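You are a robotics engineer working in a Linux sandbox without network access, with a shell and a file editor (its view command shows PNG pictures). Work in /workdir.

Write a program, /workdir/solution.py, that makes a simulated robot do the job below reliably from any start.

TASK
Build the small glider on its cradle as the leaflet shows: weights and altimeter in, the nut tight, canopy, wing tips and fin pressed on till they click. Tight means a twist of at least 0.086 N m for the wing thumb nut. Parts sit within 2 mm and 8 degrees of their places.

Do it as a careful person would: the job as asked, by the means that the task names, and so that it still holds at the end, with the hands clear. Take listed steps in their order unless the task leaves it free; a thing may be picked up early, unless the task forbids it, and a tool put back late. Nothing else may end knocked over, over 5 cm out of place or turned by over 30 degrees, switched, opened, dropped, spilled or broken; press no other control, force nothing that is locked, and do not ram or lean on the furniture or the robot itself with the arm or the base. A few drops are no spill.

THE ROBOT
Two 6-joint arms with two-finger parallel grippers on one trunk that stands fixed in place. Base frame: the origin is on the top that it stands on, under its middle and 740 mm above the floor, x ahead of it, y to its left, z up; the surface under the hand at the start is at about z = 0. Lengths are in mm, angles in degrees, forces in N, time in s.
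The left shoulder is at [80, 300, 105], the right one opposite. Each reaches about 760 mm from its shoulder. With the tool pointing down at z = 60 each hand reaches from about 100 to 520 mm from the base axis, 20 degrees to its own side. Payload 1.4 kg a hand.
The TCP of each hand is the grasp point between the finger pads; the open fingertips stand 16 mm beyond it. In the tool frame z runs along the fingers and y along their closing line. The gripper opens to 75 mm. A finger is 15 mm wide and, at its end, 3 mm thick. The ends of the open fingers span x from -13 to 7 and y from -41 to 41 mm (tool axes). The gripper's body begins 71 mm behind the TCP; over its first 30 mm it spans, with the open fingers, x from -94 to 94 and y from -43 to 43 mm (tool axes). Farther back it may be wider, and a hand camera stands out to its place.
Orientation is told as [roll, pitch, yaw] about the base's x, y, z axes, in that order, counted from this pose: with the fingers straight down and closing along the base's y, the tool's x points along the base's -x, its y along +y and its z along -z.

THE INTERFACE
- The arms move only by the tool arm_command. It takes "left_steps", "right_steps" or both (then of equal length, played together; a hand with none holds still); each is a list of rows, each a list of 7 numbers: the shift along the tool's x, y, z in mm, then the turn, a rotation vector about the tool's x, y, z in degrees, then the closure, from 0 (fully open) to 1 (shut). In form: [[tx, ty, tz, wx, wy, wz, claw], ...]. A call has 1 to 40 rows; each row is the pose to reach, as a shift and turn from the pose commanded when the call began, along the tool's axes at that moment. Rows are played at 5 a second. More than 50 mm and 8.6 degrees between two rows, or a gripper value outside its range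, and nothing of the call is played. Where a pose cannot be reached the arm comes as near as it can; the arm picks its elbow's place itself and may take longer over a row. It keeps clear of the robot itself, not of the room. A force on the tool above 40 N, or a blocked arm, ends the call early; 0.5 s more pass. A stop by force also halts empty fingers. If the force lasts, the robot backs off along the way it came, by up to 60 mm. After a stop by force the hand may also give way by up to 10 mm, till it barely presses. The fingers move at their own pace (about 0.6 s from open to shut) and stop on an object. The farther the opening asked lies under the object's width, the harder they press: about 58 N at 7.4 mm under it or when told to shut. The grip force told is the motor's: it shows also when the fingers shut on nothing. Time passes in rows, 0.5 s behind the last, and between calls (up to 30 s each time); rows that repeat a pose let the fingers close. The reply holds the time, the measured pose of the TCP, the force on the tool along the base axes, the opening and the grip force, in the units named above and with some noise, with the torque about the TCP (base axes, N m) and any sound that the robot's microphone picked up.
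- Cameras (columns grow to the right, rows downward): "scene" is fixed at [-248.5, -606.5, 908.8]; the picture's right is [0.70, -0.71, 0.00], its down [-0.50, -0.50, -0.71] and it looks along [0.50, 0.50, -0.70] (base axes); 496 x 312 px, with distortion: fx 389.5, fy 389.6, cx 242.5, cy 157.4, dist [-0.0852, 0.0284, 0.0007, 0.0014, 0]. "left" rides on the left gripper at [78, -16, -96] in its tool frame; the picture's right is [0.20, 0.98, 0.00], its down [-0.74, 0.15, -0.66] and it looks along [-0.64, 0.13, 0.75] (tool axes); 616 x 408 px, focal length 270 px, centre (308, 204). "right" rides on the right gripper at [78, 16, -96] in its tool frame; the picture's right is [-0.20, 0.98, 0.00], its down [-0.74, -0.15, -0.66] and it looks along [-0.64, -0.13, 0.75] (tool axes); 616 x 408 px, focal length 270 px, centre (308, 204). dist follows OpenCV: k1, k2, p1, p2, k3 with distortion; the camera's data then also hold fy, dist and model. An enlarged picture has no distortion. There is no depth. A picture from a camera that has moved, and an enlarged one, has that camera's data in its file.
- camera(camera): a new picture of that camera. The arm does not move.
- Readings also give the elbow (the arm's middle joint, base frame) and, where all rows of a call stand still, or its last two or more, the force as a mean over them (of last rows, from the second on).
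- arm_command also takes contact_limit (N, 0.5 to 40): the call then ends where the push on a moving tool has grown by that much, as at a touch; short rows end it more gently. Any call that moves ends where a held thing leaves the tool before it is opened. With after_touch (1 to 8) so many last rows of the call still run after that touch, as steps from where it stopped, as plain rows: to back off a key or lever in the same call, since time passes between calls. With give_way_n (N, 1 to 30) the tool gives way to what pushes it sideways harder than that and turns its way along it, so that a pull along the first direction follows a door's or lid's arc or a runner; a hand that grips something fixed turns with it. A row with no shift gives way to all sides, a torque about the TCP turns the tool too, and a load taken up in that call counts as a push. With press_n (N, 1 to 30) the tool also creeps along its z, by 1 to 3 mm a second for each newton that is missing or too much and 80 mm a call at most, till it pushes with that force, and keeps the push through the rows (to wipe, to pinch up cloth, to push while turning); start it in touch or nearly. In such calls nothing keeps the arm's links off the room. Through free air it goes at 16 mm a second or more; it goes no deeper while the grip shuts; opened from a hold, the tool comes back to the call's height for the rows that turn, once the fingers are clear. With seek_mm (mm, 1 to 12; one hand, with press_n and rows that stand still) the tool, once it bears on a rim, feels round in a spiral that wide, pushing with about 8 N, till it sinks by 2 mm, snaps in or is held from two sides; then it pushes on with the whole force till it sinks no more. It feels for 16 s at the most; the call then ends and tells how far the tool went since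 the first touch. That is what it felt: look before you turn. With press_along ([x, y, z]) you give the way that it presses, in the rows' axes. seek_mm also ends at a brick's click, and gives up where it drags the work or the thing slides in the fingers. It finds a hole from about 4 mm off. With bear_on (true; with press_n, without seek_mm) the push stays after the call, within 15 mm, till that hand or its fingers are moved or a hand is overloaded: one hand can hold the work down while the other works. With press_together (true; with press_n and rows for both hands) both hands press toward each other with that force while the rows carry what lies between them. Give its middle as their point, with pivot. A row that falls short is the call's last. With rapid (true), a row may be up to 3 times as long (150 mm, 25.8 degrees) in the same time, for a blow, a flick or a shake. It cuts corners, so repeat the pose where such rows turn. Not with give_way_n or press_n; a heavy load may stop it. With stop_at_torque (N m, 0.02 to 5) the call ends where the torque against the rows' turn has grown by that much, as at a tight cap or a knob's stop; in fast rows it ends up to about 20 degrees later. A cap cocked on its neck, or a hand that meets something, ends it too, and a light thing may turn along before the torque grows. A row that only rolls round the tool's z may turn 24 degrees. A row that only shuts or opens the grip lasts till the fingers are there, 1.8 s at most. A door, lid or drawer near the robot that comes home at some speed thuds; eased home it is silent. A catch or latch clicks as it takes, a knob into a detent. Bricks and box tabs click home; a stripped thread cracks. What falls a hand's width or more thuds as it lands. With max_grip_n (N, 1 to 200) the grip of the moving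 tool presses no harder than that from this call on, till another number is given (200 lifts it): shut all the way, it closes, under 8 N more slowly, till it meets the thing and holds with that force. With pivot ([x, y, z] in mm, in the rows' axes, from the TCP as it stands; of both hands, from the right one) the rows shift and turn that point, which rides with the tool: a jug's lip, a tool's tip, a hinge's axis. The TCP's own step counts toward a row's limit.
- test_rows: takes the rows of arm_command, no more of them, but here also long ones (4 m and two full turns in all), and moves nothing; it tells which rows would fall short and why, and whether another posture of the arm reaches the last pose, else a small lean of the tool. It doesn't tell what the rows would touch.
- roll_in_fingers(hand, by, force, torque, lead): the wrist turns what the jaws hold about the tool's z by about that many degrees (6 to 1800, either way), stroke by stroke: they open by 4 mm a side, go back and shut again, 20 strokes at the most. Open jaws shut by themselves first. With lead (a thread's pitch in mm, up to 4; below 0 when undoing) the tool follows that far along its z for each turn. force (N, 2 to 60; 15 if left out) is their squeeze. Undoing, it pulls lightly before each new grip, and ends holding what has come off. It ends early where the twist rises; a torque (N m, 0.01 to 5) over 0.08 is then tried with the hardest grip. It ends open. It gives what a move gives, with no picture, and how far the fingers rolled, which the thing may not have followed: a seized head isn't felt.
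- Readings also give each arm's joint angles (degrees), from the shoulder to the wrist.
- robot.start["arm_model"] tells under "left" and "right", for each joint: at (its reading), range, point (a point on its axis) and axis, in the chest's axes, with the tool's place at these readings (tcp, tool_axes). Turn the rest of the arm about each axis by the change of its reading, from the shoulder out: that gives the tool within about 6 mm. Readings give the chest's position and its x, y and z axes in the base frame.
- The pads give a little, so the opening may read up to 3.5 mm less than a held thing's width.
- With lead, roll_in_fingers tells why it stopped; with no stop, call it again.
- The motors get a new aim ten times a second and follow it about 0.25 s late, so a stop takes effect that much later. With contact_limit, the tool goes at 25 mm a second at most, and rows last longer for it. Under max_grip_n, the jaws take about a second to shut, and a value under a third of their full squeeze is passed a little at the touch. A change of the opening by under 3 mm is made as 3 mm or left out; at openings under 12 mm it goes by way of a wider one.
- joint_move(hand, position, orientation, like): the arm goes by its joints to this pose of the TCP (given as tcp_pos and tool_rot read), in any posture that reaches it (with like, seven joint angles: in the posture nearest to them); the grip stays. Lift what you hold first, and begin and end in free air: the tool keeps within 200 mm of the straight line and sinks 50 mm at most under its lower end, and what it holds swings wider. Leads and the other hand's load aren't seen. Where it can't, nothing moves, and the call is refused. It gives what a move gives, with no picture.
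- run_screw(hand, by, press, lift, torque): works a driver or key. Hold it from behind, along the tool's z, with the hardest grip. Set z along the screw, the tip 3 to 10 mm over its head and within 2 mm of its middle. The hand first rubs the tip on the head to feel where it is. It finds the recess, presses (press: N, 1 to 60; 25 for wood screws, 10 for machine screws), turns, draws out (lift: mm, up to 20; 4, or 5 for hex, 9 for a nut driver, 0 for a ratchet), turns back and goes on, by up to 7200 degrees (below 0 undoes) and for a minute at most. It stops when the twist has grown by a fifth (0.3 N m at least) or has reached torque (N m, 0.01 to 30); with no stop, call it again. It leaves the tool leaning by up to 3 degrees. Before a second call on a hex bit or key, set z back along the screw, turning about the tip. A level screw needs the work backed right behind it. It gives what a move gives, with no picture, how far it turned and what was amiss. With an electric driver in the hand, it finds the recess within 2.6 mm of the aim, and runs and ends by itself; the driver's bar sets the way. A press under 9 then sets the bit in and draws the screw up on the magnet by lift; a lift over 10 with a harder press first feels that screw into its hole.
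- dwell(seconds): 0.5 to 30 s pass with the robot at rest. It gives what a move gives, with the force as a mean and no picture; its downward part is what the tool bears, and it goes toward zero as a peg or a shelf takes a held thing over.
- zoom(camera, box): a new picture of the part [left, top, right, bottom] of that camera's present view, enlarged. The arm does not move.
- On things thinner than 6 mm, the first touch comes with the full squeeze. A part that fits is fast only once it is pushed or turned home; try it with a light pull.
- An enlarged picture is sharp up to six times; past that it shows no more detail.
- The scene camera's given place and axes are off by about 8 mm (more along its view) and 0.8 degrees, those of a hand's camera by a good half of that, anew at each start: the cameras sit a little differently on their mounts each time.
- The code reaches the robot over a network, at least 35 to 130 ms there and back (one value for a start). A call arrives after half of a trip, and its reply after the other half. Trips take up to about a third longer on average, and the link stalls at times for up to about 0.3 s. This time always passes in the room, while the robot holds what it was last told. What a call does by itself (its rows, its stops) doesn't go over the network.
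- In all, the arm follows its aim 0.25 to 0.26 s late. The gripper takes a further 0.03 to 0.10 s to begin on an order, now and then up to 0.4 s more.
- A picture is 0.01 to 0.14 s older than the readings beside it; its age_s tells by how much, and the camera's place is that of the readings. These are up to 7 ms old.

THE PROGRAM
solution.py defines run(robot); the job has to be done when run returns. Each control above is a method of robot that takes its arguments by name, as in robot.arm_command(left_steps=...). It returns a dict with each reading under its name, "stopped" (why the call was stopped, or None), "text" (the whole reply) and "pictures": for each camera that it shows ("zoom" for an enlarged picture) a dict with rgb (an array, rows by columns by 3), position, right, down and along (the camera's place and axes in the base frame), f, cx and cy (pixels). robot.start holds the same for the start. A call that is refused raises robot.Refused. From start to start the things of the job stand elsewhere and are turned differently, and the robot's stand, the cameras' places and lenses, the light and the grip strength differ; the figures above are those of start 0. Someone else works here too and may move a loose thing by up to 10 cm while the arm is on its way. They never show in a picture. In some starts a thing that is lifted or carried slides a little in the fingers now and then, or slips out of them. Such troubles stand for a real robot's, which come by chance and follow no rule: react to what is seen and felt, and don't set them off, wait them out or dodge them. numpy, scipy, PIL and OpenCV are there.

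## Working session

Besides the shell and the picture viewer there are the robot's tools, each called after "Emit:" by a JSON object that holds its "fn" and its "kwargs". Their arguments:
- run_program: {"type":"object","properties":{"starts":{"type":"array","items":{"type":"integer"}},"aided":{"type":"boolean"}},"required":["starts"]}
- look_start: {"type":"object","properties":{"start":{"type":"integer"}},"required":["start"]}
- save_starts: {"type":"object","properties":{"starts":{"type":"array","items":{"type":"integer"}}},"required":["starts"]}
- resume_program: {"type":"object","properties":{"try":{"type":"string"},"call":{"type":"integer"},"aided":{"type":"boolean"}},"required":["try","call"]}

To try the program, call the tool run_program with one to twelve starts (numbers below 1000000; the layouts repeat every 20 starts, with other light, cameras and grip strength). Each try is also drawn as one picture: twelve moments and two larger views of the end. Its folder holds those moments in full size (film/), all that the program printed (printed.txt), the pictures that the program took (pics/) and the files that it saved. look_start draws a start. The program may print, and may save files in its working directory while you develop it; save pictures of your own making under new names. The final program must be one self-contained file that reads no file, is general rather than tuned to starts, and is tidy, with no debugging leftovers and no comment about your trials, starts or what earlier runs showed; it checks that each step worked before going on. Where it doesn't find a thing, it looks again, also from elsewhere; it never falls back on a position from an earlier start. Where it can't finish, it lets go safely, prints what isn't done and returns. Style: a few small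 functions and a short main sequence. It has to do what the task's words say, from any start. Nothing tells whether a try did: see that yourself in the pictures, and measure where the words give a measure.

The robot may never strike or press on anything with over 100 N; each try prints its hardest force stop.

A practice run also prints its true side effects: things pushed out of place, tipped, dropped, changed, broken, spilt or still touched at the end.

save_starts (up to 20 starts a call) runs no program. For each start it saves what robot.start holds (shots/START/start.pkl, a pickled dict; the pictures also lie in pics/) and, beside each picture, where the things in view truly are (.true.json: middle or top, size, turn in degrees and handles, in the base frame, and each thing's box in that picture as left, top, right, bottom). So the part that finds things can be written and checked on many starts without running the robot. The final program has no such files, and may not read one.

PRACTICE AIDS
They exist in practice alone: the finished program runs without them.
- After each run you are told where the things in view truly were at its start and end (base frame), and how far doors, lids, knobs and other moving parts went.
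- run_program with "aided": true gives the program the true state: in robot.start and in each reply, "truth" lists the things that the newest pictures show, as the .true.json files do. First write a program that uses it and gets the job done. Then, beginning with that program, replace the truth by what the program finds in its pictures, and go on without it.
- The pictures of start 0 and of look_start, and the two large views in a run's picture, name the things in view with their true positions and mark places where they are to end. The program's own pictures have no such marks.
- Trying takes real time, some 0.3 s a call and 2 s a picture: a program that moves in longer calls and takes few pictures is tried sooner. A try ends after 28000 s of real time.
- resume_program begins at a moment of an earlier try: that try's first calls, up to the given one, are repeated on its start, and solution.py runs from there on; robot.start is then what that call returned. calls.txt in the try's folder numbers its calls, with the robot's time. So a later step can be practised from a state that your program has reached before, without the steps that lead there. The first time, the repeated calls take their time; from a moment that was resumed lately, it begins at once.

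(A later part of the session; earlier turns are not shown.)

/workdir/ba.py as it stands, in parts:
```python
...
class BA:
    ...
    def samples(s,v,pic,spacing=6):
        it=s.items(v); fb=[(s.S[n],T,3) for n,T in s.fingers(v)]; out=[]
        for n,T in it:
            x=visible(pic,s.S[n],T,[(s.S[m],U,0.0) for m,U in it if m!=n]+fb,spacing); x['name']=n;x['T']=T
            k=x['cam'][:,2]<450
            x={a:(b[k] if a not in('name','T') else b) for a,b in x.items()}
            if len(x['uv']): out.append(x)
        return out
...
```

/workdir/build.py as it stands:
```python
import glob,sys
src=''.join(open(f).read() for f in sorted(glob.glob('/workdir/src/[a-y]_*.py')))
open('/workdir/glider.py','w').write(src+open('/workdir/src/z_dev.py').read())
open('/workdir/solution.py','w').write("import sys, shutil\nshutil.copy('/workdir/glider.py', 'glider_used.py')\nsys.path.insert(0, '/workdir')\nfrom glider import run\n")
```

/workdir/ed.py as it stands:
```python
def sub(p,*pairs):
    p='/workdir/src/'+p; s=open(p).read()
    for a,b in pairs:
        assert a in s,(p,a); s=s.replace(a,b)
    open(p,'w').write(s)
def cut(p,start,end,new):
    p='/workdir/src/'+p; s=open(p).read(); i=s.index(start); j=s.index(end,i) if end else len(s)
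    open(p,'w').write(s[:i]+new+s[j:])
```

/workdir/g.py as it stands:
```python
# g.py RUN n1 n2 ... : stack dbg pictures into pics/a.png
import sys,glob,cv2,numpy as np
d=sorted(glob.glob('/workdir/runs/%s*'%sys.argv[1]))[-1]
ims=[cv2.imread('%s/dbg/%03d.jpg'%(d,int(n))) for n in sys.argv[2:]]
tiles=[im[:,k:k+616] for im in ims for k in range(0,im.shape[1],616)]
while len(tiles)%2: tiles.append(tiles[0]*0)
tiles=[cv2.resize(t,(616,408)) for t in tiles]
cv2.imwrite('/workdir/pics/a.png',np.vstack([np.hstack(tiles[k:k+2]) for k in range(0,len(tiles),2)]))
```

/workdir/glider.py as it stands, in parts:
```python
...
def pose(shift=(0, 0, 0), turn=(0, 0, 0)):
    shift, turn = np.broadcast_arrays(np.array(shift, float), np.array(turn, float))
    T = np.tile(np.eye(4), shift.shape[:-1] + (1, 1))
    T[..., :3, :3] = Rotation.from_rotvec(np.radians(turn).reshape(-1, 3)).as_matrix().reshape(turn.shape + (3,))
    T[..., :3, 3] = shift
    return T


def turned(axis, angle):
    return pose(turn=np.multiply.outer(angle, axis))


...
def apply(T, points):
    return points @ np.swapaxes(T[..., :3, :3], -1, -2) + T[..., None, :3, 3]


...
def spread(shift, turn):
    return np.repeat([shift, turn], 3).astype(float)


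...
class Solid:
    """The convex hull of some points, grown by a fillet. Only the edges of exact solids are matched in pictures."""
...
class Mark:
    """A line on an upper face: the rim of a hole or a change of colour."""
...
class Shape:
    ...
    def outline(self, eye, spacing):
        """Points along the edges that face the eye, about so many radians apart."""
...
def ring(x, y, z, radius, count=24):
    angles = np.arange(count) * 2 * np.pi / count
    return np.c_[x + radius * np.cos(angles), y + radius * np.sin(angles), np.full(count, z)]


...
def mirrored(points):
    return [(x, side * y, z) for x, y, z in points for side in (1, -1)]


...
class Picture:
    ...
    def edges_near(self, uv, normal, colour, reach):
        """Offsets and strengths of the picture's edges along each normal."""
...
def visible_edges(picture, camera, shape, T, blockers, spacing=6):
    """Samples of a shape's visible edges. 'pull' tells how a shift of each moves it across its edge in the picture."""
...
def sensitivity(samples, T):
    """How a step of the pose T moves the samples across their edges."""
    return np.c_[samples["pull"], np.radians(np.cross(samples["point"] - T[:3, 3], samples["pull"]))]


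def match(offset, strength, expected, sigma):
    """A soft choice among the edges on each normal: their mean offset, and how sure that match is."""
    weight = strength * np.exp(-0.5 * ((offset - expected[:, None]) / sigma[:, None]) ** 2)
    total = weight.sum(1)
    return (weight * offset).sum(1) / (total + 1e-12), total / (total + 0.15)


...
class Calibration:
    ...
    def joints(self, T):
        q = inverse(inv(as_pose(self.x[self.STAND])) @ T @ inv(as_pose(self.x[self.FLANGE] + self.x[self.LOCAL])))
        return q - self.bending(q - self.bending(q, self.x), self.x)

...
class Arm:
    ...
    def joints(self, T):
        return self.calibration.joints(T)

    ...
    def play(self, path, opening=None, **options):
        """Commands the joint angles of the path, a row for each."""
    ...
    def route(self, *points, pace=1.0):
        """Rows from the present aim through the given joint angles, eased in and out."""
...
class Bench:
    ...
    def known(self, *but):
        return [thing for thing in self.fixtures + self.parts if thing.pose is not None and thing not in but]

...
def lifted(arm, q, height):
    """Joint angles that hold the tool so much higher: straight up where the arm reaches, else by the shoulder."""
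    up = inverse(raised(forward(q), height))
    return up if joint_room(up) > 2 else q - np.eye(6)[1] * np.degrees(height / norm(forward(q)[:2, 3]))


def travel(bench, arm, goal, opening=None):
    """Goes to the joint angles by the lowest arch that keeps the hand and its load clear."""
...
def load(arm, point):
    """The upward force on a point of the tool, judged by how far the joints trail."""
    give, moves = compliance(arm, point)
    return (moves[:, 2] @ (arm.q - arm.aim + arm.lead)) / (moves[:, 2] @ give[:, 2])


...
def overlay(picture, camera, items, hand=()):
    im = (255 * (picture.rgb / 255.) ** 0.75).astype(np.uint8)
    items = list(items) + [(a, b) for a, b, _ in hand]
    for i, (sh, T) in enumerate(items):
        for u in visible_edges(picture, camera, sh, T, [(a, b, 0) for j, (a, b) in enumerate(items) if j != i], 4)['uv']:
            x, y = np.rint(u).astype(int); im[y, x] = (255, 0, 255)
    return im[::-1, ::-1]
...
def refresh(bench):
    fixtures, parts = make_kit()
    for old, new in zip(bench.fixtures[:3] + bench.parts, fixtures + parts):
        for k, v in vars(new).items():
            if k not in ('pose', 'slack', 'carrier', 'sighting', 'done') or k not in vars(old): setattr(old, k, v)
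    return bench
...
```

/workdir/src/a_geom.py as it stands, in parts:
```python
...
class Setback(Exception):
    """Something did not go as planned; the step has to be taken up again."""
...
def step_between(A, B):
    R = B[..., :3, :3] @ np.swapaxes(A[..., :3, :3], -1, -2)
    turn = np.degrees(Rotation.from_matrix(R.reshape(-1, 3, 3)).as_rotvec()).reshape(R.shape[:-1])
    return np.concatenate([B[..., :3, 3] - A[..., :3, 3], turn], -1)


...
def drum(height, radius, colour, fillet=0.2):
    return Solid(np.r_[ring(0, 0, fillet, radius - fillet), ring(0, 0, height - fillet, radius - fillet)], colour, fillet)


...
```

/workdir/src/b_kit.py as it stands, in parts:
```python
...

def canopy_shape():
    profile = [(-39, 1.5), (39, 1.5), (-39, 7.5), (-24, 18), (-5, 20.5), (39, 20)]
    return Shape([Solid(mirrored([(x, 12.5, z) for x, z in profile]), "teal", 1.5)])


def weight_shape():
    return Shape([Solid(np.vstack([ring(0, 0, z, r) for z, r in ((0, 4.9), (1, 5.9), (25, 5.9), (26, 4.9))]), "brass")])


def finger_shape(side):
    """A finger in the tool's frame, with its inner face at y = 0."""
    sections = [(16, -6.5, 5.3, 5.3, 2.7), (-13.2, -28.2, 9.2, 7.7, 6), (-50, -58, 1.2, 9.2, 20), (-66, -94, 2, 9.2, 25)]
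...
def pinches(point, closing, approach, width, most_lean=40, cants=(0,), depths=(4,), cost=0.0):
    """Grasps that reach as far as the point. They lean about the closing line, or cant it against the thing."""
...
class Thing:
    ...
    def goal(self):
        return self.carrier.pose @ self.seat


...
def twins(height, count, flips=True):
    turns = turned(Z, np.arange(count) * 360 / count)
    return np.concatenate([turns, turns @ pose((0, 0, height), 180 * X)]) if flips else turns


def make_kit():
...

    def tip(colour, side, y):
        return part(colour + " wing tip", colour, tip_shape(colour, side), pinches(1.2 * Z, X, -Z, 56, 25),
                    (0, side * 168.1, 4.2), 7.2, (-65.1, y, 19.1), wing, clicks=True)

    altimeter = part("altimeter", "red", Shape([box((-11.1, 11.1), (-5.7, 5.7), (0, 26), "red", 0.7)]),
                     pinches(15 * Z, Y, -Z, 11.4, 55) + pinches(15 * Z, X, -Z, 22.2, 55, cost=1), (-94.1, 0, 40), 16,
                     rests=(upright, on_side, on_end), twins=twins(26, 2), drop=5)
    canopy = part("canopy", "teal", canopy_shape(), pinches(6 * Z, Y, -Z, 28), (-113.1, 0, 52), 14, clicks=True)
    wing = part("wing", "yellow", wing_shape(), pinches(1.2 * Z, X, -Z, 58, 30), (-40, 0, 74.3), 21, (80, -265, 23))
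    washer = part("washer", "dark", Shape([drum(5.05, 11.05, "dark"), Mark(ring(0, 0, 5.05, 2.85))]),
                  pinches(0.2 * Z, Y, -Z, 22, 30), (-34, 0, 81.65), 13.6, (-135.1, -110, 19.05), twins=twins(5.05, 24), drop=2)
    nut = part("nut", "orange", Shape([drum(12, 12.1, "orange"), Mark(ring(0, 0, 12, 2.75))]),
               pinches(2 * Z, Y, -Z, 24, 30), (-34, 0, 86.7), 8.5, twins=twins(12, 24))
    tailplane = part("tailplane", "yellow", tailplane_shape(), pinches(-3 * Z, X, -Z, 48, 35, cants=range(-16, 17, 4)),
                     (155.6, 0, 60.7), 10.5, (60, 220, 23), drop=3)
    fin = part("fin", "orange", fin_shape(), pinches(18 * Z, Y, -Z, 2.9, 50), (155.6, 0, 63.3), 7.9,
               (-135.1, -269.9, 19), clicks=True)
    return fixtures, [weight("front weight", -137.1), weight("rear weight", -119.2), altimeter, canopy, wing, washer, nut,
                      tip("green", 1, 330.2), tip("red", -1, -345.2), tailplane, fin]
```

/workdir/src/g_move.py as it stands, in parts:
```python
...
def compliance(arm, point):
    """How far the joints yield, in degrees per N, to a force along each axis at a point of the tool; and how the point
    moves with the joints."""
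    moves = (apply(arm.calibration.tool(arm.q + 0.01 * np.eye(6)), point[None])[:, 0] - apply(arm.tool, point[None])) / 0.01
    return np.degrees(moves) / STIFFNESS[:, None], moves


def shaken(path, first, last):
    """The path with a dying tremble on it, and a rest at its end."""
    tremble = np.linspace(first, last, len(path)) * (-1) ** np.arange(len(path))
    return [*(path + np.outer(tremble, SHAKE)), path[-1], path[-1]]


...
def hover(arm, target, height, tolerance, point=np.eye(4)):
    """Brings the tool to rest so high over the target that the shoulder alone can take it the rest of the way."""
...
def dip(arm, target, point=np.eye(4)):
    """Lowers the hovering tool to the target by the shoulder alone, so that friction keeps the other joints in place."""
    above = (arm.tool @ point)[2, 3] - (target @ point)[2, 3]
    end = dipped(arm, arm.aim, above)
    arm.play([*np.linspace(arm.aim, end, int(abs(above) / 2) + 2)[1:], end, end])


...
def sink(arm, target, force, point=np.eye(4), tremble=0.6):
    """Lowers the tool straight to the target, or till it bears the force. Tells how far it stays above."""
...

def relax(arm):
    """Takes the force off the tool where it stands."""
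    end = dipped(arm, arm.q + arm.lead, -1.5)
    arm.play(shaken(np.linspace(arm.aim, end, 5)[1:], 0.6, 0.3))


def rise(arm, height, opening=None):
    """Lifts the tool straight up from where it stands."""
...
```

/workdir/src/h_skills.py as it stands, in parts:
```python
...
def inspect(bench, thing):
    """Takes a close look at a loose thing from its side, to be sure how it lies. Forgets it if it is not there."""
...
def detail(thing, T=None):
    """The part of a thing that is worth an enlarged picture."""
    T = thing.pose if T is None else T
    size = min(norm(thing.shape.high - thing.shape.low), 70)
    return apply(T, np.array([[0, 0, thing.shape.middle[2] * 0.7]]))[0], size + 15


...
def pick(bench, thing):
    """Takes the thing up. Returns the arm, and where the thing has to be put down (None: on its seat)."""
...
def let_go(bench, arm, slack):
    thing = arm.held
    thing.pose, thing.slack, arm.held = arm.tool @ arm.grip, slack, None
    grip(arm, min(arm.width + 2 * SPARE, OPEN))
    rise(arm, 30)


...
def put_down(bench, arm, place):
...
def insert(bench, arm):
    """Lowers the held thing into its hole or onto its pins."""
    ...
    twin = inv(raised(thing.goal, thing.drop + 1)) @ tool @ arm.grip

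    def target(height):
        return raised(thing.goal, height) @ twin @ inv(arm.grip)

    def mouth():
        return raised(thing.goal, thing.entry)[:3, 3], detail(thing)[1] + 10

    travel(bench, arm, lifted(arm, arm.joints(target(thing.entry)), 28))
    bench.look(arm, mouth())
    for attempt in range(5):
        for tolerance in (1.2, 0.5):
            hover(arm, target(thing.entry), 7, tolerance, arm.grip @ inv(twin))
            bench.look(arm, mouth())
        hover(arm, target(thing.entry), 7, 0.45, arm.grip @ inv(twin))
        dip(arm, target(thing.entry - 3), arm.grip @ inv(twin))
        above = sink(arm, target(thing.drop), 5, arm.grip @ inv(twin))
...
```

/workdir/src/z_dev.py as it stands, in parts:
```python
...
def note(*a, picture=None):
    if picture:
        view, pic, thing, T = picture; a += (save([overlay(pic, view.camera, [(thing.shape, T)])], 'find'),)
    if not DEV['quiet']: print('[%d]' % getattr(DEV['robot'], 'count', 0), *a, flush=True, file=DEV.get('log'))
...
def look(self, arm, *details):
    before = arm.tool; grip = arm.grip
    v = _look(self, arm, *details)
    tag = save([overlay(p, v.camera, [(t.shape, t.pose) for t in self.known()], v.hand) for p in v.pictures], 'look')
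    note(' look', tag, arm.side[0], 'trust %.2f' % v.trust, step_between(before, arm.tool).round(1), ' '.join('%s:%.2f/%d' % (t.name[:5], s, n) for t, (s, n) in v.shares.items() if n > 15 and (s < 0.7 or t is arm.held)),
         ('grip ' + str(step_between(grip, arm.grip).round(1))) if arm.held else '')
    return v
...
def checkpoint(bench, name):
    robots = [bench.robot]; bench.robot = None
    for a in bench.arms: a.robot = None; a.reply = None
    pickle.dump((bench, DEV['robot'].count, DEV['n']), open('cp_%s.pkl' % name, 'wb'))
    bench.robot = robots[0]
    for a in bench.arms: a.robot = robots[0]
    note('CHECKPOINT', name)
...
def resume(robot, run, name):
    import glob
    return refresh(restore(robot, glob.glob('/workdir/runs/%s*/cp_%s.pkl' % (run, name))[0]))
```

View /workdir/pics/a.png

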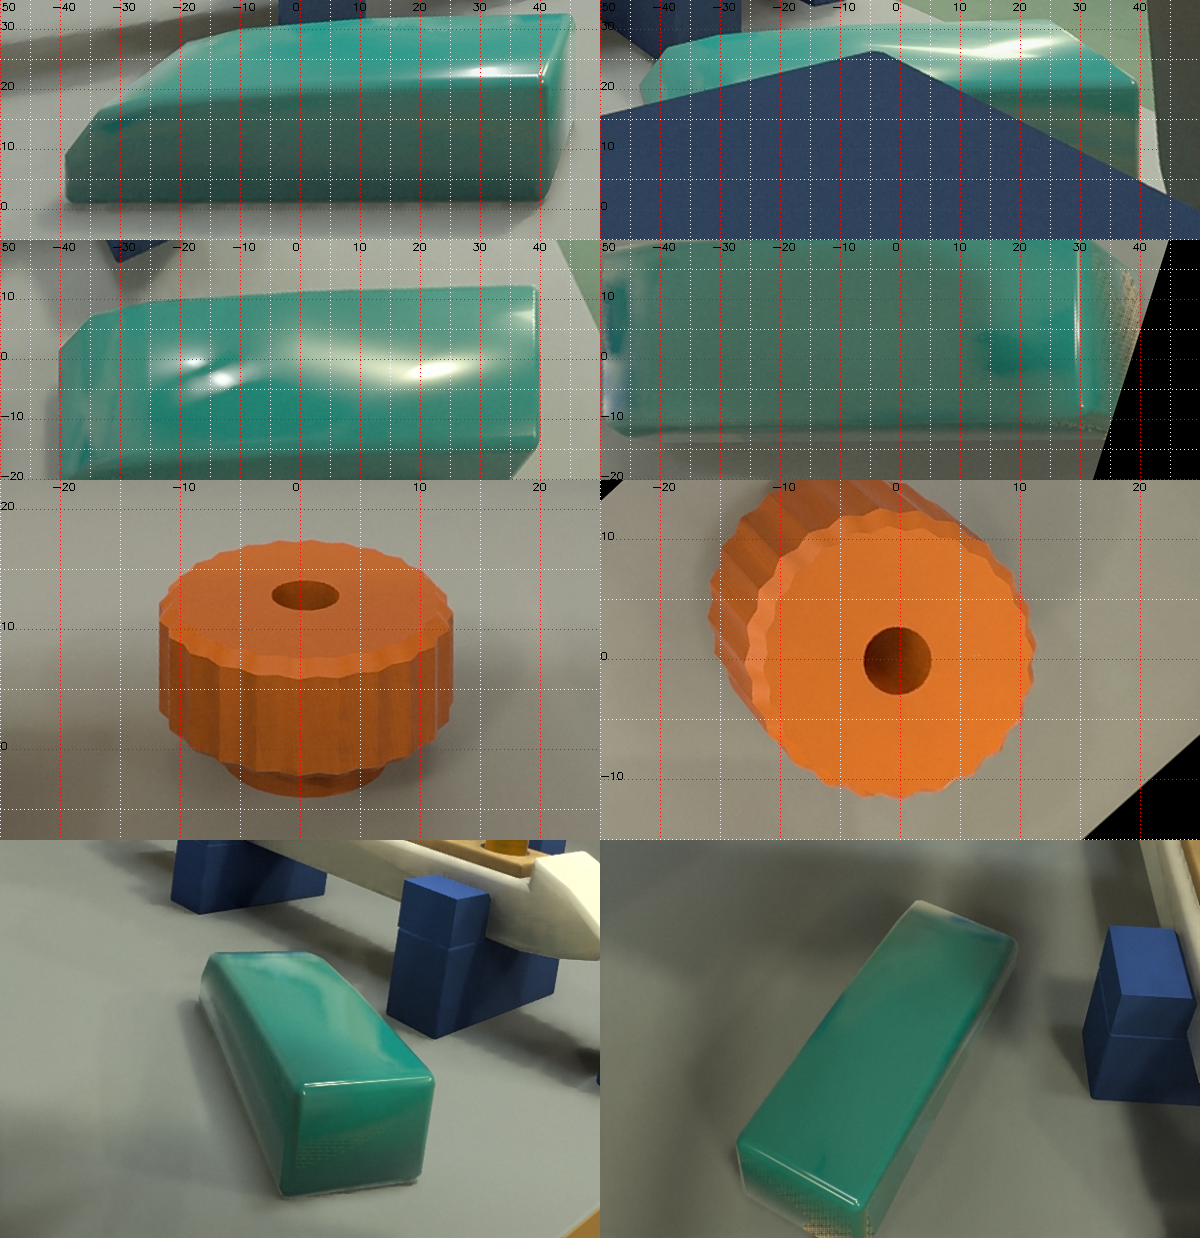

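```bash
cd /workdir; cat > pf.py <<'E'
from glider import *
def mkpic(rgb,f,c,grey=None): return Picture(dict(rgb=rgb,f=f,cx=c[0]+.5,cy=c[1]+.5,position=(0,0,0),right=X,down=Y,along=Z),grey)
def pfit(views,make,x0,sd,iters=14):
    """views: (picture,camera,blockers); make(x)->(shape,T). Gauss-Newton through nearest samples."""
    x=np.array(x0,float); sd=np.array(sd,float); n=len(x)
    for it in range(iters):
        level=[1.2,1,.8,.6,.5,.4,.3][min(it//2,6)]
        sh,T=make(x); alts=[make(x+0.1*sd[k]*np.eye(n)[k]) for k in range(n)]
        N=n+6*len(views); H=np.diag(np.r_[1/sd**2,np.tile(1/spread(.35,.08)**2,len(views))]); g=np.zeros(N); g[:n]=-(x-x0)/sd**2; sc=[]
        for vi,(p,cam,bl) in enumerate(views):
            s=visible_edges(p,cam,sh,T,bl,5)
            if len(s['uv'])<5: continue
            J=np.zeros((len(s['uv']),N))
            for k,(sh2,T2) in enumerate(alts):
                o=sh2.outline((inv(T2)@cam)[:3,3],1/p.f); P=apply(T2,o['point']); al=o['along']@T2[:3,:3].T
                d=((s['point'][:,None]-P[None])**2).sum(2)+25*(1-((s['along']@T[:3,:3].T)@al.T)**2); j=d.argmin(1)
                D=P[j]-s['point']; D-=al[j]*(D*al[j]).sum(1)[:,None]
                J[:,k]=np.clip((D*s['pull']).sum(1)/(0.1*sd[k]),-3*s['scale']*max(1,1/sd[k]),3*s['scale']*max(1,1/sd[k]))
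            J[:,n+6*vi:n+6*vi+6]=-sensitivity(s,cam)
            sig=np.maximum(level*s['scale'],.8); off,st=p.edges_near(s['uv'],s['normal'],s['colour'],int(2.5*sig.max())+1)
            r,w=match(off,st,np.zeros(len(sig)),sig); var=(0.3*s['scale'])**2*4
            H+=J.T@(J*(w/var)[:,None]); g+=J.T@(r*w/var); sc.append(w.mean())
        d=np.linalg.solve(H,g); x+=1.3*d[:n]
    print('score',np.round(sc,2)); print('x',x.round(2)); print('sd',np.sqrt(np.diag(inv(H)))[:n].round(2)); return x
E
cat > t.py <<'E'
from pf import *
V=pickle.load(open('runs/016_start0/views.pkl','rb')); b,_,_=pickle.load(open('runs/015_start0/cp_done2.pkl','rb')); refresh(b)
grey=np.array([150,147,122.])
def views(name): return [(mkpic(*v[3:6],grey),v[2],[(t.shape,t.pose,0.5) for t in b.known() if t.name!=name]) for v in V if v[0]==name]
def can(x):
    L,W,z0,x1,z1,x2,z2,x3,z3,z4,px,py,yaw=x; f=1.2
    prof=[(-L+f,f),(L-f,f),(-L+f,z0),(x1,z1),(x2,z2),(x3,z3),(L-f,z4)]
    return Shape([Solid(mirrored([(a,W-f,c) for a,c in prof]),'teal',f)]),pose((px,py,9))@turned(Z,yaw)
vc=views('canopy'); x=pfit(vc,can,[39.6,14,7.5,-33,15,-22,18,0,20,20.8,-138,74,155],[1,1,1.5,1.5,1,3,1,.3,1,1,1,1,2])
ims=[overlay(p,c,[can(x)]) for p,c,_ in vc[:10:2]+vc[5:6]]
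def nut(x):
    r,z0,z1,rt,top,rh,rb,px,py=x
    return Shape([Solid(np.vstack([ring(0,0,z,q) for z,q in ((z0,r),(z1,r),(top,rt))]),'orange'),Solid(np.r_[ring(0,0,0,rh),ring(0,0,z0,rh)],'orange'),Mark(ring(0,0,top,rb))]),pose((px,py,9))
vn=views('nut'); x=pfit(vn,nut,[12,3,12,11,13,7,2.8,-16,-305],[1,1,1,1,.5,1,.5,1,1])
cv2.imwrite('pics/a.png',np.vstack([np.hstack(ims[k:k+2]) for k in (0,2,4)])[...,::-1])
E
time python t.py
```

```text
Traceback (most recent call last):
  File "/workdir/t.py", line 9, in <module>
    vc=views('canopy'); x=pfit(vc,can,[39.6,14,7.5,-33,15,-22,18,0,20,20.8,-138,74,155],[1,1,1.5,1.5,1,3,1,.3,1,1,1,1,2])
  File "/workdir/t.py", line 4, in views
    def views(name): return [(mkpic(*v[3:6],grey),v[2],[(t.shape,t.pose,0.5) for t in b.known() if t.name!=name]) for v in V if v[0]==name]
                              ~~~~~^^^^^^^^^^^^^^
  File "/workdir/pf.py", line 2, in mkpic
    def mkpic(rgb,f,c,grey=None): return Picture(dict(rgb=rgb,f=f,cx=c[0]+.5,cy=c[1]+.5,position=(0,0,0),right=X,down=Y,along=Z),grey)
                                         ~~~~~~~^^^^^^^^^^^^^^^^^^^^^^^^^^^^^^^^^^^^^^^^^^^^^^^^^^^^^^^^^^^^^^^^^^^^^^^^^^^^^^^^^^^^^^
  File "/workdir/glider.py", line 403, in __init__
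    hue, saturation, value = cv2.split(cv2.cvtColor(smooth / self.grey, cv2.COLOR_RGB2HSV))
                                       ~~~~~~~~~~~~^^^^^^^^^^^^^^^^^^^^^^^^^^^^^^^^^^^^^^^
cv2.error: OpenCV(4.12.0) /io/opencv/modules/imgproc/src/color.simd_helpers.hpp:94: error: (-2:Unspecified error) in function 'cv::impl::{anonymous}::CvtHelper<VScn, VDcn, VDepth, sizePolicy>::CvtHelper(cv::InputArray, cv::OutputArray, int) [with VScn = cv::impl::{anonymous}::Set<3, 4>; VDcn = cv::impl::{anonymous}::Set<3>; VDepth = cv::impl::{anonymous}::Set<0, 5>; cv::impl::{anonymous}::SizePolicy sizePolicy = cv::impl::<unnamed>::NONE; cv::InputArray = const cv::_InputArray&; cv::OutputArray = const cv::_OutputArray&]'
> Unsupported depth of input image:
>     'VDepth::contains(depth)'
> where
>     'depth' is 6 (CV_64F)


real	0m0.670s
user	0m0.681s
sys	0m0.180s
```

View /workdir/pics/a.png

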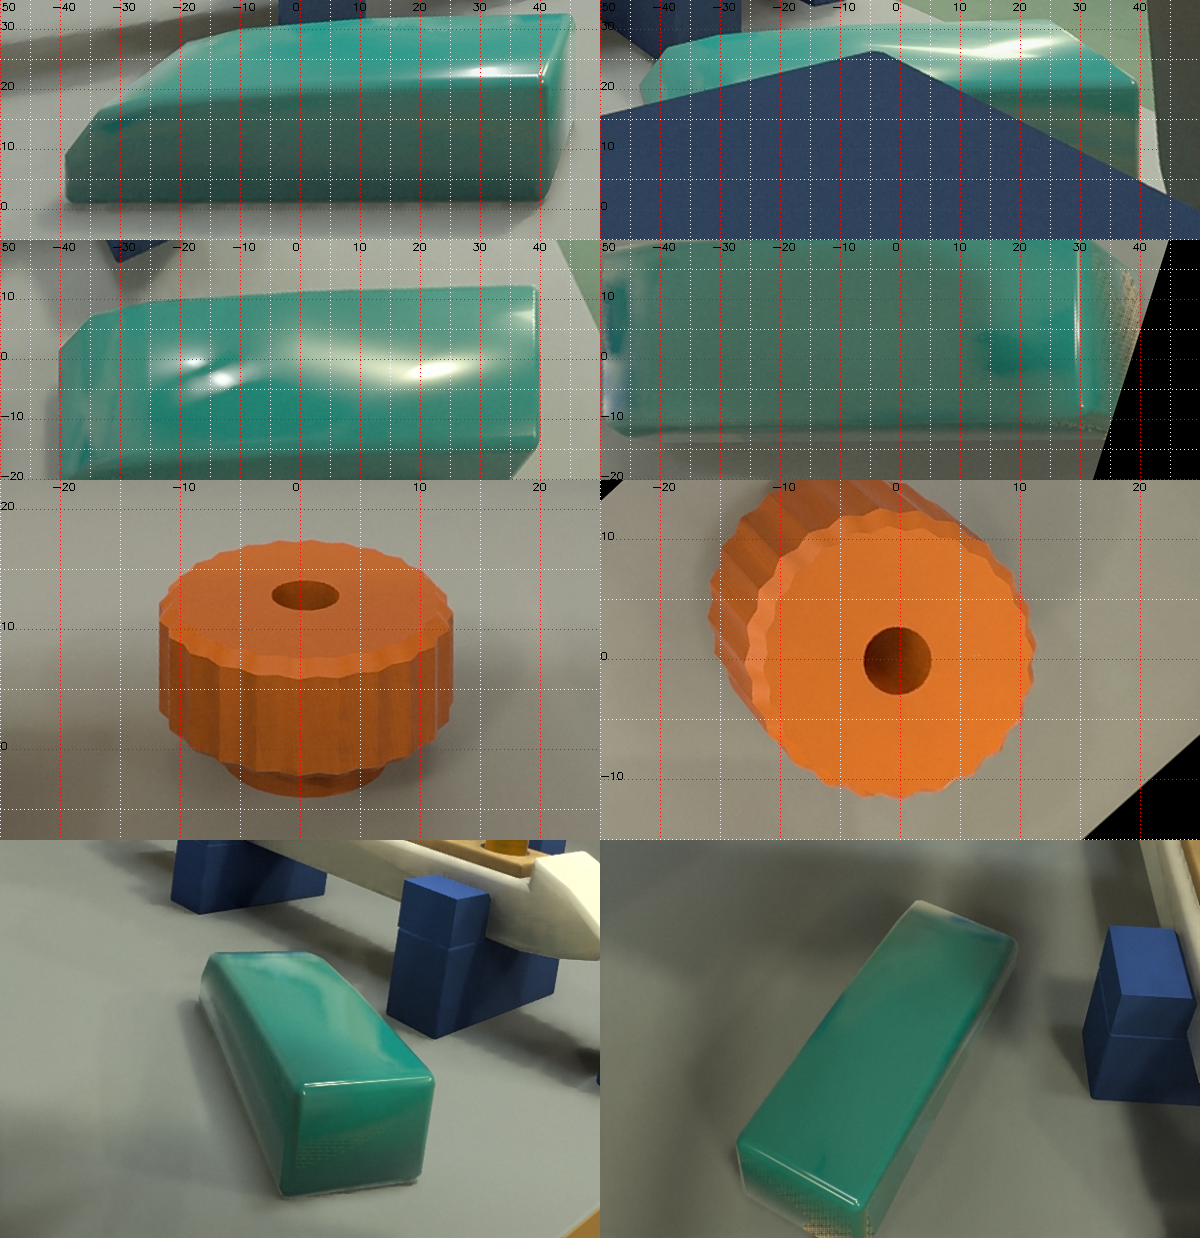

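```bash
cd /workdir; sed -i 's/grey=np.array(\[150,147,122.\])/grey=np.float32([150,147,122.])/' t.py; time python t.py; python -c "
import json
for t in json.load(open('shots/0/pics/000_scene.true.json'))['things']: print(t['name'],t.get('size'),t.get('foot_top_z'))"
```

```text
score [0.64 0.79 0.78 0.78 0.83 0.75 0.76 0.66 0.67 0.55 0.5  0.8  0.72 0.83]
x [  40.33   13.55    8.13  -34.02   14.72  -23.02   17.15    0.01   18.81   19.83 -138.24   74.17  155.38]
sd [0.1  0.06 0.49 0.38 0.33 1.65 0.22 0.3  0.15 0.13 0.15 0.15 0.07]
score [0.76 0.8  0.78 0.79 0.79 0.73 0.78 0.79 0.81]
x [  11.7     4.11   12.     12.12   12.16    6.98    2.38  -16.34 -304.96]
sd [0.06 0.17 1.   0.03 0.15 0.22 0.06 0.16 0.15]
brass nose weight [12.0, 12.0, 26.0] [0.0, 26.0]
brass nose weight [12.0, 12.0, 26.0] [9.0, 35.0]
altimeter [12.0, 22.0, 26.0] [9.0, 35.0]
yellow wing [360.0, 58.0, 11.0] [23.0, 34.0]
black wing washer [22.0, 22.0, 5.0] [19.0, 24.0]
tailplane [160.0, 48.0, 3.0] [23.0, 26.0]
teal canopy [28.0, 81.0, 22.0] [9.0, 31.0]
wing thumb nut [24.0, 24.0, 13.0] [9.0, 22.0]
green wing tip [106.0, 56.0, 38.0] [19.0, 57.0]
red wing tip [106.0, 56.0, 38.0] [19.0, 57.0]
orange fin [13.0, 53.0, 68.0] [19.0, 87.0]
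small glider leaflet [420.0, 193.0, 265.0] [9.0, 274.0]
white fuselage [28.0, 360.0, 61.0] [34.0, 95.0]
glider rigging board [1000.0, 530.0, 74.0] [0.0, 74.0]
orange t-shirt None None
red terry cloth None None
real	0m17.323s
user	0m32.733s
sys	0m0.579s
```

```bash
cd /workdir; python - <<'E'
s=open('t.py').read()
s=s.replace("[12,3,12,11,13,7,2.8,-16,-305],[1,1,1,1,.5,1,.5,1,1])","[11.8,4,12.1,11,13,7,2.8,-16.3,-305],[.3,.3,.2,.3,.02,.3,.2,.5,.5]); ims=ims[:4]+[overlay(p,c,[nut(x)]) for p,c,_ in vn[:2]]")
open('t.py','w').write(s)
E
python t.py
```

```text
score [0.64 0.79 0.78 0.78 0.83 0.75 0.76 0.66 0.67 0.55 0.5  0.8  0.72 0.83]
x [  40.33   13.55    8.13  -34.02   14.72  -23.02   17.15    0.01   18.81   19.83 -138.24   74.17  155.38]
sd [0.1  0.06 0.49 0.38 0.33 1.65 0.22 0.3  0.15 0.13 0.15 0.15 0.07]
score [0.78 0.78 0.79 0.79 0.79 0.78 0.76 0.78 0.78]
x [  12.01    4.36   11.99   11.17   13.      6.92    2.79  -16.2  -304.97]
sd [0.03 0.07 0.08 0.01 0.02 0.13 0.05 0.15 0.15]
```

View /workdir/pics/a.png

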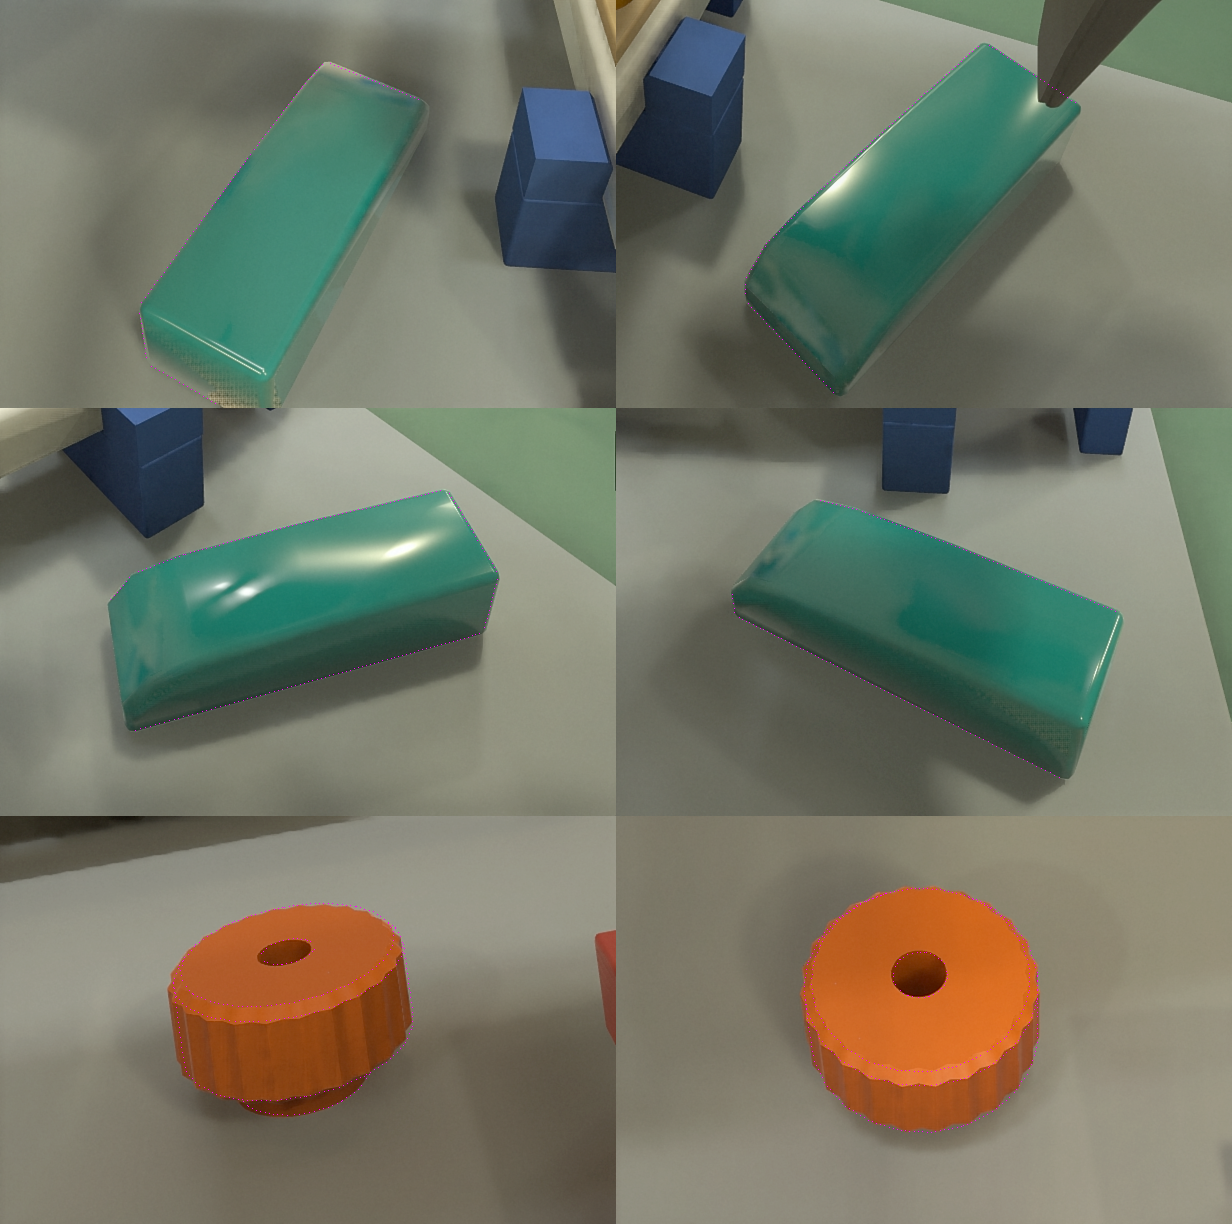

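```bash
cd /workdir; python - <<'E'
from ed import *
cut('b_kit.py',"def canopy_shape():","def weight_shape",'''def canopy_shape():
    profile = [(-39.15, 1.2), (39.15, 1.2), (-39.15, 8.15), (-34, 14.7), (-23, 17.15), (0, 18.8), (39.15, 19.85)]
    return Shape([Solid(mirrored([(x, 12.4, z) for x, z in profile]), "teal", 1.2)])


def nut_shape():
    wheel = np.vstack([ring(0, 0, z, radius) for z, radius in ((5, 11), (11.6, 11), (12.1, 10.4))])
    return Shape([Solid(wheel, "orange", 0.9), drum(4.2, 6.95, "orange"), Mark(ring(0, 0, 13, 2.8))])


''')
sub('b_kit.py',('''Shape([drum(12, 12.1, "orange"), Mark(ring(0, 0, 12, 2.75))]),
               pinches(2 * Z, Y, -Z, 24, 30), (-34, 0, 86.7), 8.5, twins=twins(12, 24))''','''nut_shape(), pinches(3 * Z, Y, -Z, 24, 45), (-34, 0, 86.7), 8.5, twins=twins(13, 36, False))'''),
 ("pinches(6 * Z, Y, -Z, 28), (-113.1, 0, 52), 14,","pinches(6 * Z, Y, -Z, 27.5), (-113.1, 0, 52), 22,"))
cut('h_skills.py',"    travel(bench, arm, lifted(arm, arm.joints(target(thing.entry)), 28))",None,'''    point, level = arm.grip @ inv(twin), thing.entry
    travel(bench, arm, lifted(arm, arm.joints(target(level)), 28))
    bench.look(arm, mouth())
    for offset in 0.8 * np.array([0 * X, 0 * X, X, -X, Y, -Y]):
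        hover(arm, pose(offset) @ target(level), 7, 1.2, point)
        bench.look(arm, mouth())
        point = arm.grip @ inv(twin)
        hover(arm, pose(offset) @ target(level), 7, 0.7, point)
        dip(arm, pose(offset) @ target(level - 3), point)
        sink(arm, pose(offset) @ target(thing.drop), 5, point)
        bench.look(arm, mouth())
        point = arm.grip @ inv(twin)
        level = (arm.tool @ point)[2, 3] - thing.goal[2, 3]
        note("insert", step_between(thing.goal, arm.tool @ point).round(2))
        if level < thing.drop + 2.5:
            return point
        rise(arm, 14)
    raise Setback("it does not go in")


''')
sub('g_move.py',("def relax(arm):",'''def press(arm, point, most):
    """Pushes straight down with a point of the tool, harder and harder, till it clicks. Tells whether it did."""
    start, give = arm.q + arm.lead, compliance(arm, point)[0][:, 2]
    for force in range(6, most + 1, 3):
        end = start - force * give
        arm.play([*np.linspace(arm.aim, end, 4)[1:], end])
        note("   press", force, "load %.1f" % load(arm, point), arm.force, apply(arm.tool, point[None])[0].round(2))
        if "click" in arm.reply["text"]:
            return True
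    return False


def relax(arm):'''),
("""    arm.play(shaken(np.linspace(arm.aim, end, 5)[1:], 0.6, 0.3))


def rise""","""    arm.play(shaken(np.vstack([arm.route(end, pace=0.3), end, end, end]), 0.6, 0.3))


def rise"""))
E
cat > src/i_main.py <<'E'
def carry(bench, thing):
    for leg in range(4):
        arm, relay = pick(bench, thing)
        checkpoint(bench, 'held%d_%d' % (bench.parts.index(thing), leg))
        if relay is None:
            return arm
        put_down(bench, arm, relay)
        inspect(bench, thing)


def run(robot):
    bench = resume(robot, '015', 'done2')
    for thing in bench.parts[3:6]:
        arm = carry(bench, thing)
        point = insert(bench, arm)
        checkpoint(bench, 'in%d' % bench.parts.index(thing))
        if thing.clicks:
            press(arm, point[:3, 3], 33)
        relax(arm)
        let_go(bench, arm, np.array([0.5, 0.5, 1, 1, 1, 2]))
        thing.pose = thing.goal
        bench.look(arm, detail(thing))
        note('seated', step_between(thing.goal, thing.pose))
        checkpoint(bench, 'done%d' % bench.parts.index(thing))
E
python build.py
```

```text
(no output)
```

Emit:
{"fn": "resume_program", "kwargs": {"try": "runs/015_start0", "call": 174}}

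```text
start 0: the program crashed; ended at 382 s after 84 calls; force stops 0; side effects: rig canopy is still touched; picture: runs/017_start0/film.png
truly, at the start (base frame, mm): brass nose weight middle [149.0, -9.0, 13.0], turned 120.0 degrees; brass nose weight middle [352.0, 239.0, 22.0], turned 31.0 degrees; altimeter middle [297.0, 216.0, 22.0], turned 158.0 degrees; yellow wing middle [443.0, -315.0, 29.0], turned -90.0 degrees; black wing washer middle [228.0, -160.0, 22.0], turned -90.0 degrees; tailplane middle [423.0, 170.0, 25.0], turned -90.0 degrees; teal canopy middle [225.0, 24.0, 20.0], turned 65.0 degrees; wing thumb nut middle [347.0, -355.0, 16.0], turned 64.0 degrees; green wing tip middle [298.0, 322.0, 38.0], turned -90.0 degrees; red wing tip middle [298.0, -437.0, 38.0], turned -90.0 degrees; orange fin middle [231.0, -320.0, 53.0], turned -90.0 degrees; small glider leaflet middle [589.0, 265.0, 142.0], turned -90.0 degrees; white fuselage middle [363.0, -50.0, 65.0], turned -90.0 degrees; glider rigging board middle [423.0, -20.0, 37.0], turned -90.0 degrees; orange t-shirt middle [522.0, -640.0, 35.0], its own corners (two of the hem, then the upper outer ends) [[441.0, -635.0, 2.0], [517.0, -617.0, 1.0], [538.0, -738.0, 1.0], [461.0, -567.0, 3.0]], the middle of its top edge [614.0, -693.0, 2.0], 17% lying open; red terry cloth middle [277.0, -647.0, 20.0], its own corners [[267.0, -621.0, 3.0], [381.0, -622.0, 3.0], [390.0, -650.0, 3.0], [195.0, -580.0, 3.0]], 26% lying open
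truly, at the end (base frame, mm): brass nose weight middle [225.0, -50.0, 53.0], turned 63.0 degrees; brass nose weight middle [244.0, -50.0, 53.0], turned 77.0 degrees; altimeter middle [268.0, -50.0, 53.0], turned -91.0 degrees; yellow wing middle [443.0, -315.0, 29.0], turned -90.0 degrees; black wing washer middle [228.0, -160.0, 22.0], turned -90.0 degrees; tailplane middle [423.0, 170.0, 25.0], turned -90.0 degrees; teal canopy middle [249.0, -51.0, 85.0], turned -90.0 degrees; wing thumb nut middle [347.0, -355.0, 16.0], turned 64.0 degrees; green wing tip middle [298.0, 322.0, 38.0], turned -90.0 degrees; red wing tip middle [298.0, -437.0, 38.0], turned -90.0 degrees; orange fin middle [230.0, -320.0, 53.0], turned -90.0 degrees; white fuselage middle [362.0, -50.0, 65.0], turned -90.0 degrees; glider rigging board middle [423.0, -20.0, 37.0], turned -90.0 degrees; small glider leaflet middle [589.0, 265.0, 142.0], turned -90.0 degrees
real 119 s, cpu 6 s
Traceback (most recent call last):
  File "/workdir/glider.py", line 1393, in run
    try: _run(DEV['robot'])
         ~~~~^^^^^^^^^^^^^^
  File "/workdir/glider.py", line 1338, in run
    point = insert(bench, arm)
  File "/workdir/glider.py", line 1321, in insert
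    raise Setback("it does not go in")
glider.Setback: it does not go in
```

```bash
cd /workdir; cat runs/017*/log.txt | sed 's/ lead .*//' | cut -c1-330
```

```text
[174] plan canopy 0.0 0.0 0.0 0.0
[174] travel left 1 0.0
[175] travel right 2 -0.3
[179]  look #49 r trust 0.90 [ 0.7 -1.4  0.6 -0.1 -0.  -0.3]  
[179]    hover 0 [-2.02  7.88 -0.08  7.33 -2.49 -2.91] above 27.9
[180]    hover 1 [ 0.57 -0.34 -0.03  0.03 -0.07 -0.29] above -0.3
[182]  look #50 r trust 0.90 [ 0.9  0.  -1.  -0.   0.1  0.2]  
[182]    hover 0 [-0.52 -0.42 -0.03 -0.13 -0.34 -0.52] above -1.4
[183]    sink above 8.4 push 1.1 [-0.2 -2.7 -8.4 -1.6  0.1 -0.4] [-0.3 -1.2  0.6]
[184]    sink above 4.0 push 1.9 [ 0.6 -1.  -4.  -0.6 -0.2 -0.2] [-0.7 -0.7  0.6]
[185]    sink above -0.1 push 2.4 [ 0.6  0.3  0.1 -0.2 -0.3  0.2] [-0.2 -0.7  1.9]
[186] gap 27.0 27.5
[189]  look #51 r trust 0.88 [ 1.5 -0.9 -0.8 -0.1 -0.  -0.1] canop:0.87/162 grip [-1.4 -0.1 -0.7 -0.9  0.5  0.1]
[189] CHECKPOINT held3_0
[189] travel right 6 0.0
[193]  look #52 r trust 0.90 [-1.9 -0.   0.1 -0.2  0.1  0.3] canop:0.96/157 grip [ 0.1 -0.   0.1  0.1  0.1 -0.1]
[193]    hover 0 [ 2.09  1.04 -0.04  4.37 -3.65 -1.  ] above 18.1
[194]    hover 1 [-0.89 -0.65 -0.01  0.54 -0.33 -0.17] above -0.1
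[196]  look #53 r trust 0.93 [ 0.  -0.7 -0.2 -0.   0.  -0.2] canop:0.95/147 grip [ 0.  -0.1 -0.   0.2  0.1  0.2]
[196]    hover 0 [-0.84  0.19 -0.01  0.85 -0.43  0.19] above -0.3
[197]    hover 1 [ 0.32 -0.47 -0.01 -0.41  0.34  0.16] above -3.3
[198]    hover 2 [-0.17  0.5  -0.01 -0.23  0.18  0.16] above -0.7
[199]    sink above 24.1 push 2.4 [ -0.    0.4 -24.1  -0.6   0.3   0.2] [-1.8 -0.5 -1.2]
[200]    sink above 21.6 push 4.4 [ -0.8  -0.5 -21.6  -0.4   0.6  -0. ] [1.3 0.8 3.1]
[201]    sink above 21.2 push 8.0 [ -1.3  -0.  -21.2  -0.3   0.7   0.1] [0.9 1.2 7.7]
[203]  look #54 r trust 0.94 [ 0.5 -0.1  0.4  0.1  0.1 -0.1] canop:0.92/252 grip [ 0.4  0.1 -0.7  0.6  0.5  0. ]
[203] insert [ 1.35  0.06 22.22 -0.25 -0.13 -0.23]
[204]    hover 0 [-1.09 -0.24 -0.03  2.67 -2.09  0.17] above 9.6
[205]    hover 1 [-1.11 -0.41 -0.01  0.2  -0.09  0.13] above 0.3
[207]  look #55 r trust 0.92 [-0.8  0.2 -1.  -0.1  0.   0.1] canop:0.95/231 grip [ 0.1  0.  -0.2 -0.   0.3 -0. ]
[207]    hover 0 [-0.2  -0.5  -0.01  0.22 -0.28 -0.01] above -0.7
[208]    sink above 25.7 push 3.4 [ -0.4  -1.1 -25.7  -0.4   0.3  -0.1] [-0.8 -0.2  0.1]
[209]    sink above 21.9 push 4.8 [  0.1   0.7 -21.9  -0.    0.3  -0. ] [0.  0.9 4.4]
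[210]    sink above 21.4 push 8.3 [ -0.1   0.9 -21.4  -0.1   0.5  -0. ] [-0.1  0.8  7.8]
[212]  look #56 r trust 0.89 [-0.2  0.1  0.5  0.1 -0.  -0. ] canop:0.93/245 grip [-1.6  0.1  0.  -0.2  2.9  0. ]
[212] insert [ 1.51 -0.6  21.9   0.37  2.36  0.02]
[213]    hover 0 [ 0.99  1.51 -0.02  2.11 -4.69 -0.01] above 9.2
[214]    hover 1 [ 0.46  0.15 -0.01  0.05 -0.68 -0.03] above 1.1
[216]  look #57 r trust 0.92 [ 0.6 -1.  -1.2 -0.1  0.2 -0.2] canop:0.97/230 grip [-0.2  0.1  0.2 -0.2 -0.1 -0.3]
[216]    hover 0 [-0.33  1.13 -0.01 -0.27 -0.54 -0.04] above -0.3
[217]    hover 1 [ 0.25 -0.34 -0.01 -0.39  0.5   0.01] above -2.1
[218]    sink above 23.3 push 1.8 [  0.4  -0.3 -23.3  -0.6   0.6  -0. ] [-0.8 -0.7 -0.2]
[219]    sink above 19.8 push 3.3 [ -0.4  -0.3 -19.8  -0.3   0.5  -0. ] [-0.8 -0.4  0.1]
[220]    sink above 13.4 push 3.6 [  0.2   2.3 -13.4   0.3   0.2   0. ] [-0.6 -0.1  2.6]
[221]    sink above 11.7 push 6.5 [  1.9   2.4 -11.7   0.3  -0.2  -0.1] [0.2 0.4 4.2]
[223]  look #58 r trust 0.84 [-0.8  0.4  0.4  0.1 -0.1  0.2] fusel:0.54/156 canop:0.91/242 grip [-0.   0.   0.1  0.  -0.  -0.3]
[223] insert [-1.85 -1.92 12.01 -0.34  0.03  0.5 ]
[224]    hover 0 [ 2.1   3.12 -0.02  2.95 -2.23 -0.58] above 8.9
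[225]    hover 1 [ 0.36  0.16 -0.01  0.32  0.04 -0.29] above -0.1
[227]  look #59 r trust 0.90 [ 0.  -0.6 -0.7 -0.1  0.1 -0.1] canop:0.92/248 grip [ 0.  -0.  -0.1 -0.1  0.   0.3]
[227]    hover 0 [-1.23  0.88 -0.01  0.27 -0.45  0.14] above 0.1
[228]    hover 1 [-0.35  1.   -0.01 -0.13  0.08  0.34] above -1.0
[229]    hover 2 [ 1.25 -0.34 -0.01 -0.09 -0.04 -0.07] above -0.2
[230]    hover 3 [ 0.04  0.1  -0.01  0.07  0.09 -0.17] above 0.3
[231]    sink above 14.3 push 2.8 [  0.4  -0.1 -14.3  -0.4   0.2  -0.1] [-0.2 -1.5  1.2]
[232]    sink above 13.5 push 5.8 [  0.5   0.1 -13.5  -0.4   0.   -0.1] [-1.1 -0.7  4.6]
[234]  look #60 r trust 0.90 [-0.5  0.3  0.2  0.1 -0.  -0. ] canop:0.90/245 grip [ 0.1  0.1 -0.1 -0.1  0.2 -0.1]
[234] insert [-2.73  0.73 13.17  0.32  0.04  0.07]
[235]    hover 0 [ 4.29  0.96 -0.02  2.24 -2.33 -0.28] above 8.5
[236]    hover 1 [-0.28 -1.53 -0.01  0.16 -0.25 -0.1 ] above 0.7
[237]    hover 2 [ 0.37  0.69 -0.01 -0.17  0.1  -0.2 ] above -1.4
[239]  look #61 r trust 0.90 [ 0.1 -0.5 -1.1 -0.1  0.1 -0. ] canop:0.92/244 grip [-0.  -0.   0.  -0.  -0.1  0.1]
[239]    hover 0 [-0.64  1.79 -0.01 -0.19 -0.05 -0.38] above -2.1
[240]    hover 1 [ 0.46  1.31 -0.01  0.11  0.19  0.41] above -1.6
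[241]    hover 2 [-0.01 -0.16 -0.01 -0.11  0.   -0.01] above -0.3
[242]    sink above 14.8 push 2.3 [ -0.1  -0.  -14.8  -0.3   0.2   0.1] [-0.3 -1.5  0.9]
[243]    sink above 14.6 push 5.7 [ -0.1  -0.  -14.6  -0.3   0.3  -0. ] [0.6 1.3 2.6]
[245]  look #62 r trust 0.89 [-0.3 -0.  -0.3  0.   0.   0. ] fusel:0.68/157 canop:0.91/245 grip [ 0.   0.1  0.  -0.  -0.  -0.1]
[245] insert [-0.09  1.09 14.31  0.37 -0.19  0.08]
[246]    hover 0 [ 0.7  -1.5  -0.02  2.26 -2.33 -0.15] above 10.0
[247]    hover 1 [-0.18 -1.23 -0.01 -0.02 -0.18 -0.05] above 0.1
[248]    hover 2 [ 0.45  0.68 -0.01 -0.16  0.2  -0.26] above -1.5
[250]  look #63 r trust 0.90 [-0.1 -0.2 -0.9 -0.1  0.1 -0.1] canop:0.90/247 grip [-0.1 -0.1  0.2  0.2 -0.2 -0.1]
[250]    hover 0 [ 0.49  0.8  -0.01 -0.27  0.51 -0.17] above -2.8
[251]    hover 1 [ 0.68  0.35 -0.01 -0.05 -0.    0.2 ] above -0.5
[252]    hover 2 [ 0.37 -0.23 -0.01 -0.02 -0.14 -0.22] above 1.1
[253]    sink above 15.0 push 2.1 [ -0.4   0.4 -15.   -0.2   0.   -0. ] [-1.  -0.3  0.1]
[254]    sink above 11.8 push 3.7 [ -1.8  -0.  -11.8  -0.3   0.5  -0. ] [-0.6  0.6  1. ]
[255]    sink above 8.9 push 6.0 [-1.7  0.2 -8.9 -0.1  0.5  0.1] [0.9 0.8 4.7]
[257]  look #64 r trust 0.86 [ 0.  -0.2  0.4  0.1 -0.  -0.1] fusel:0.66/164 canop:0.86/169 grip [-0.   0.1  0.1 -0.1 -0.  -0.2]
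[257] insert [ 1.29 -1.16  9.01  0.11 -0.72 -0.01]
```

```bash
cd /workdir; python g.py 017 54 62 64
```

```text
(no output)
```

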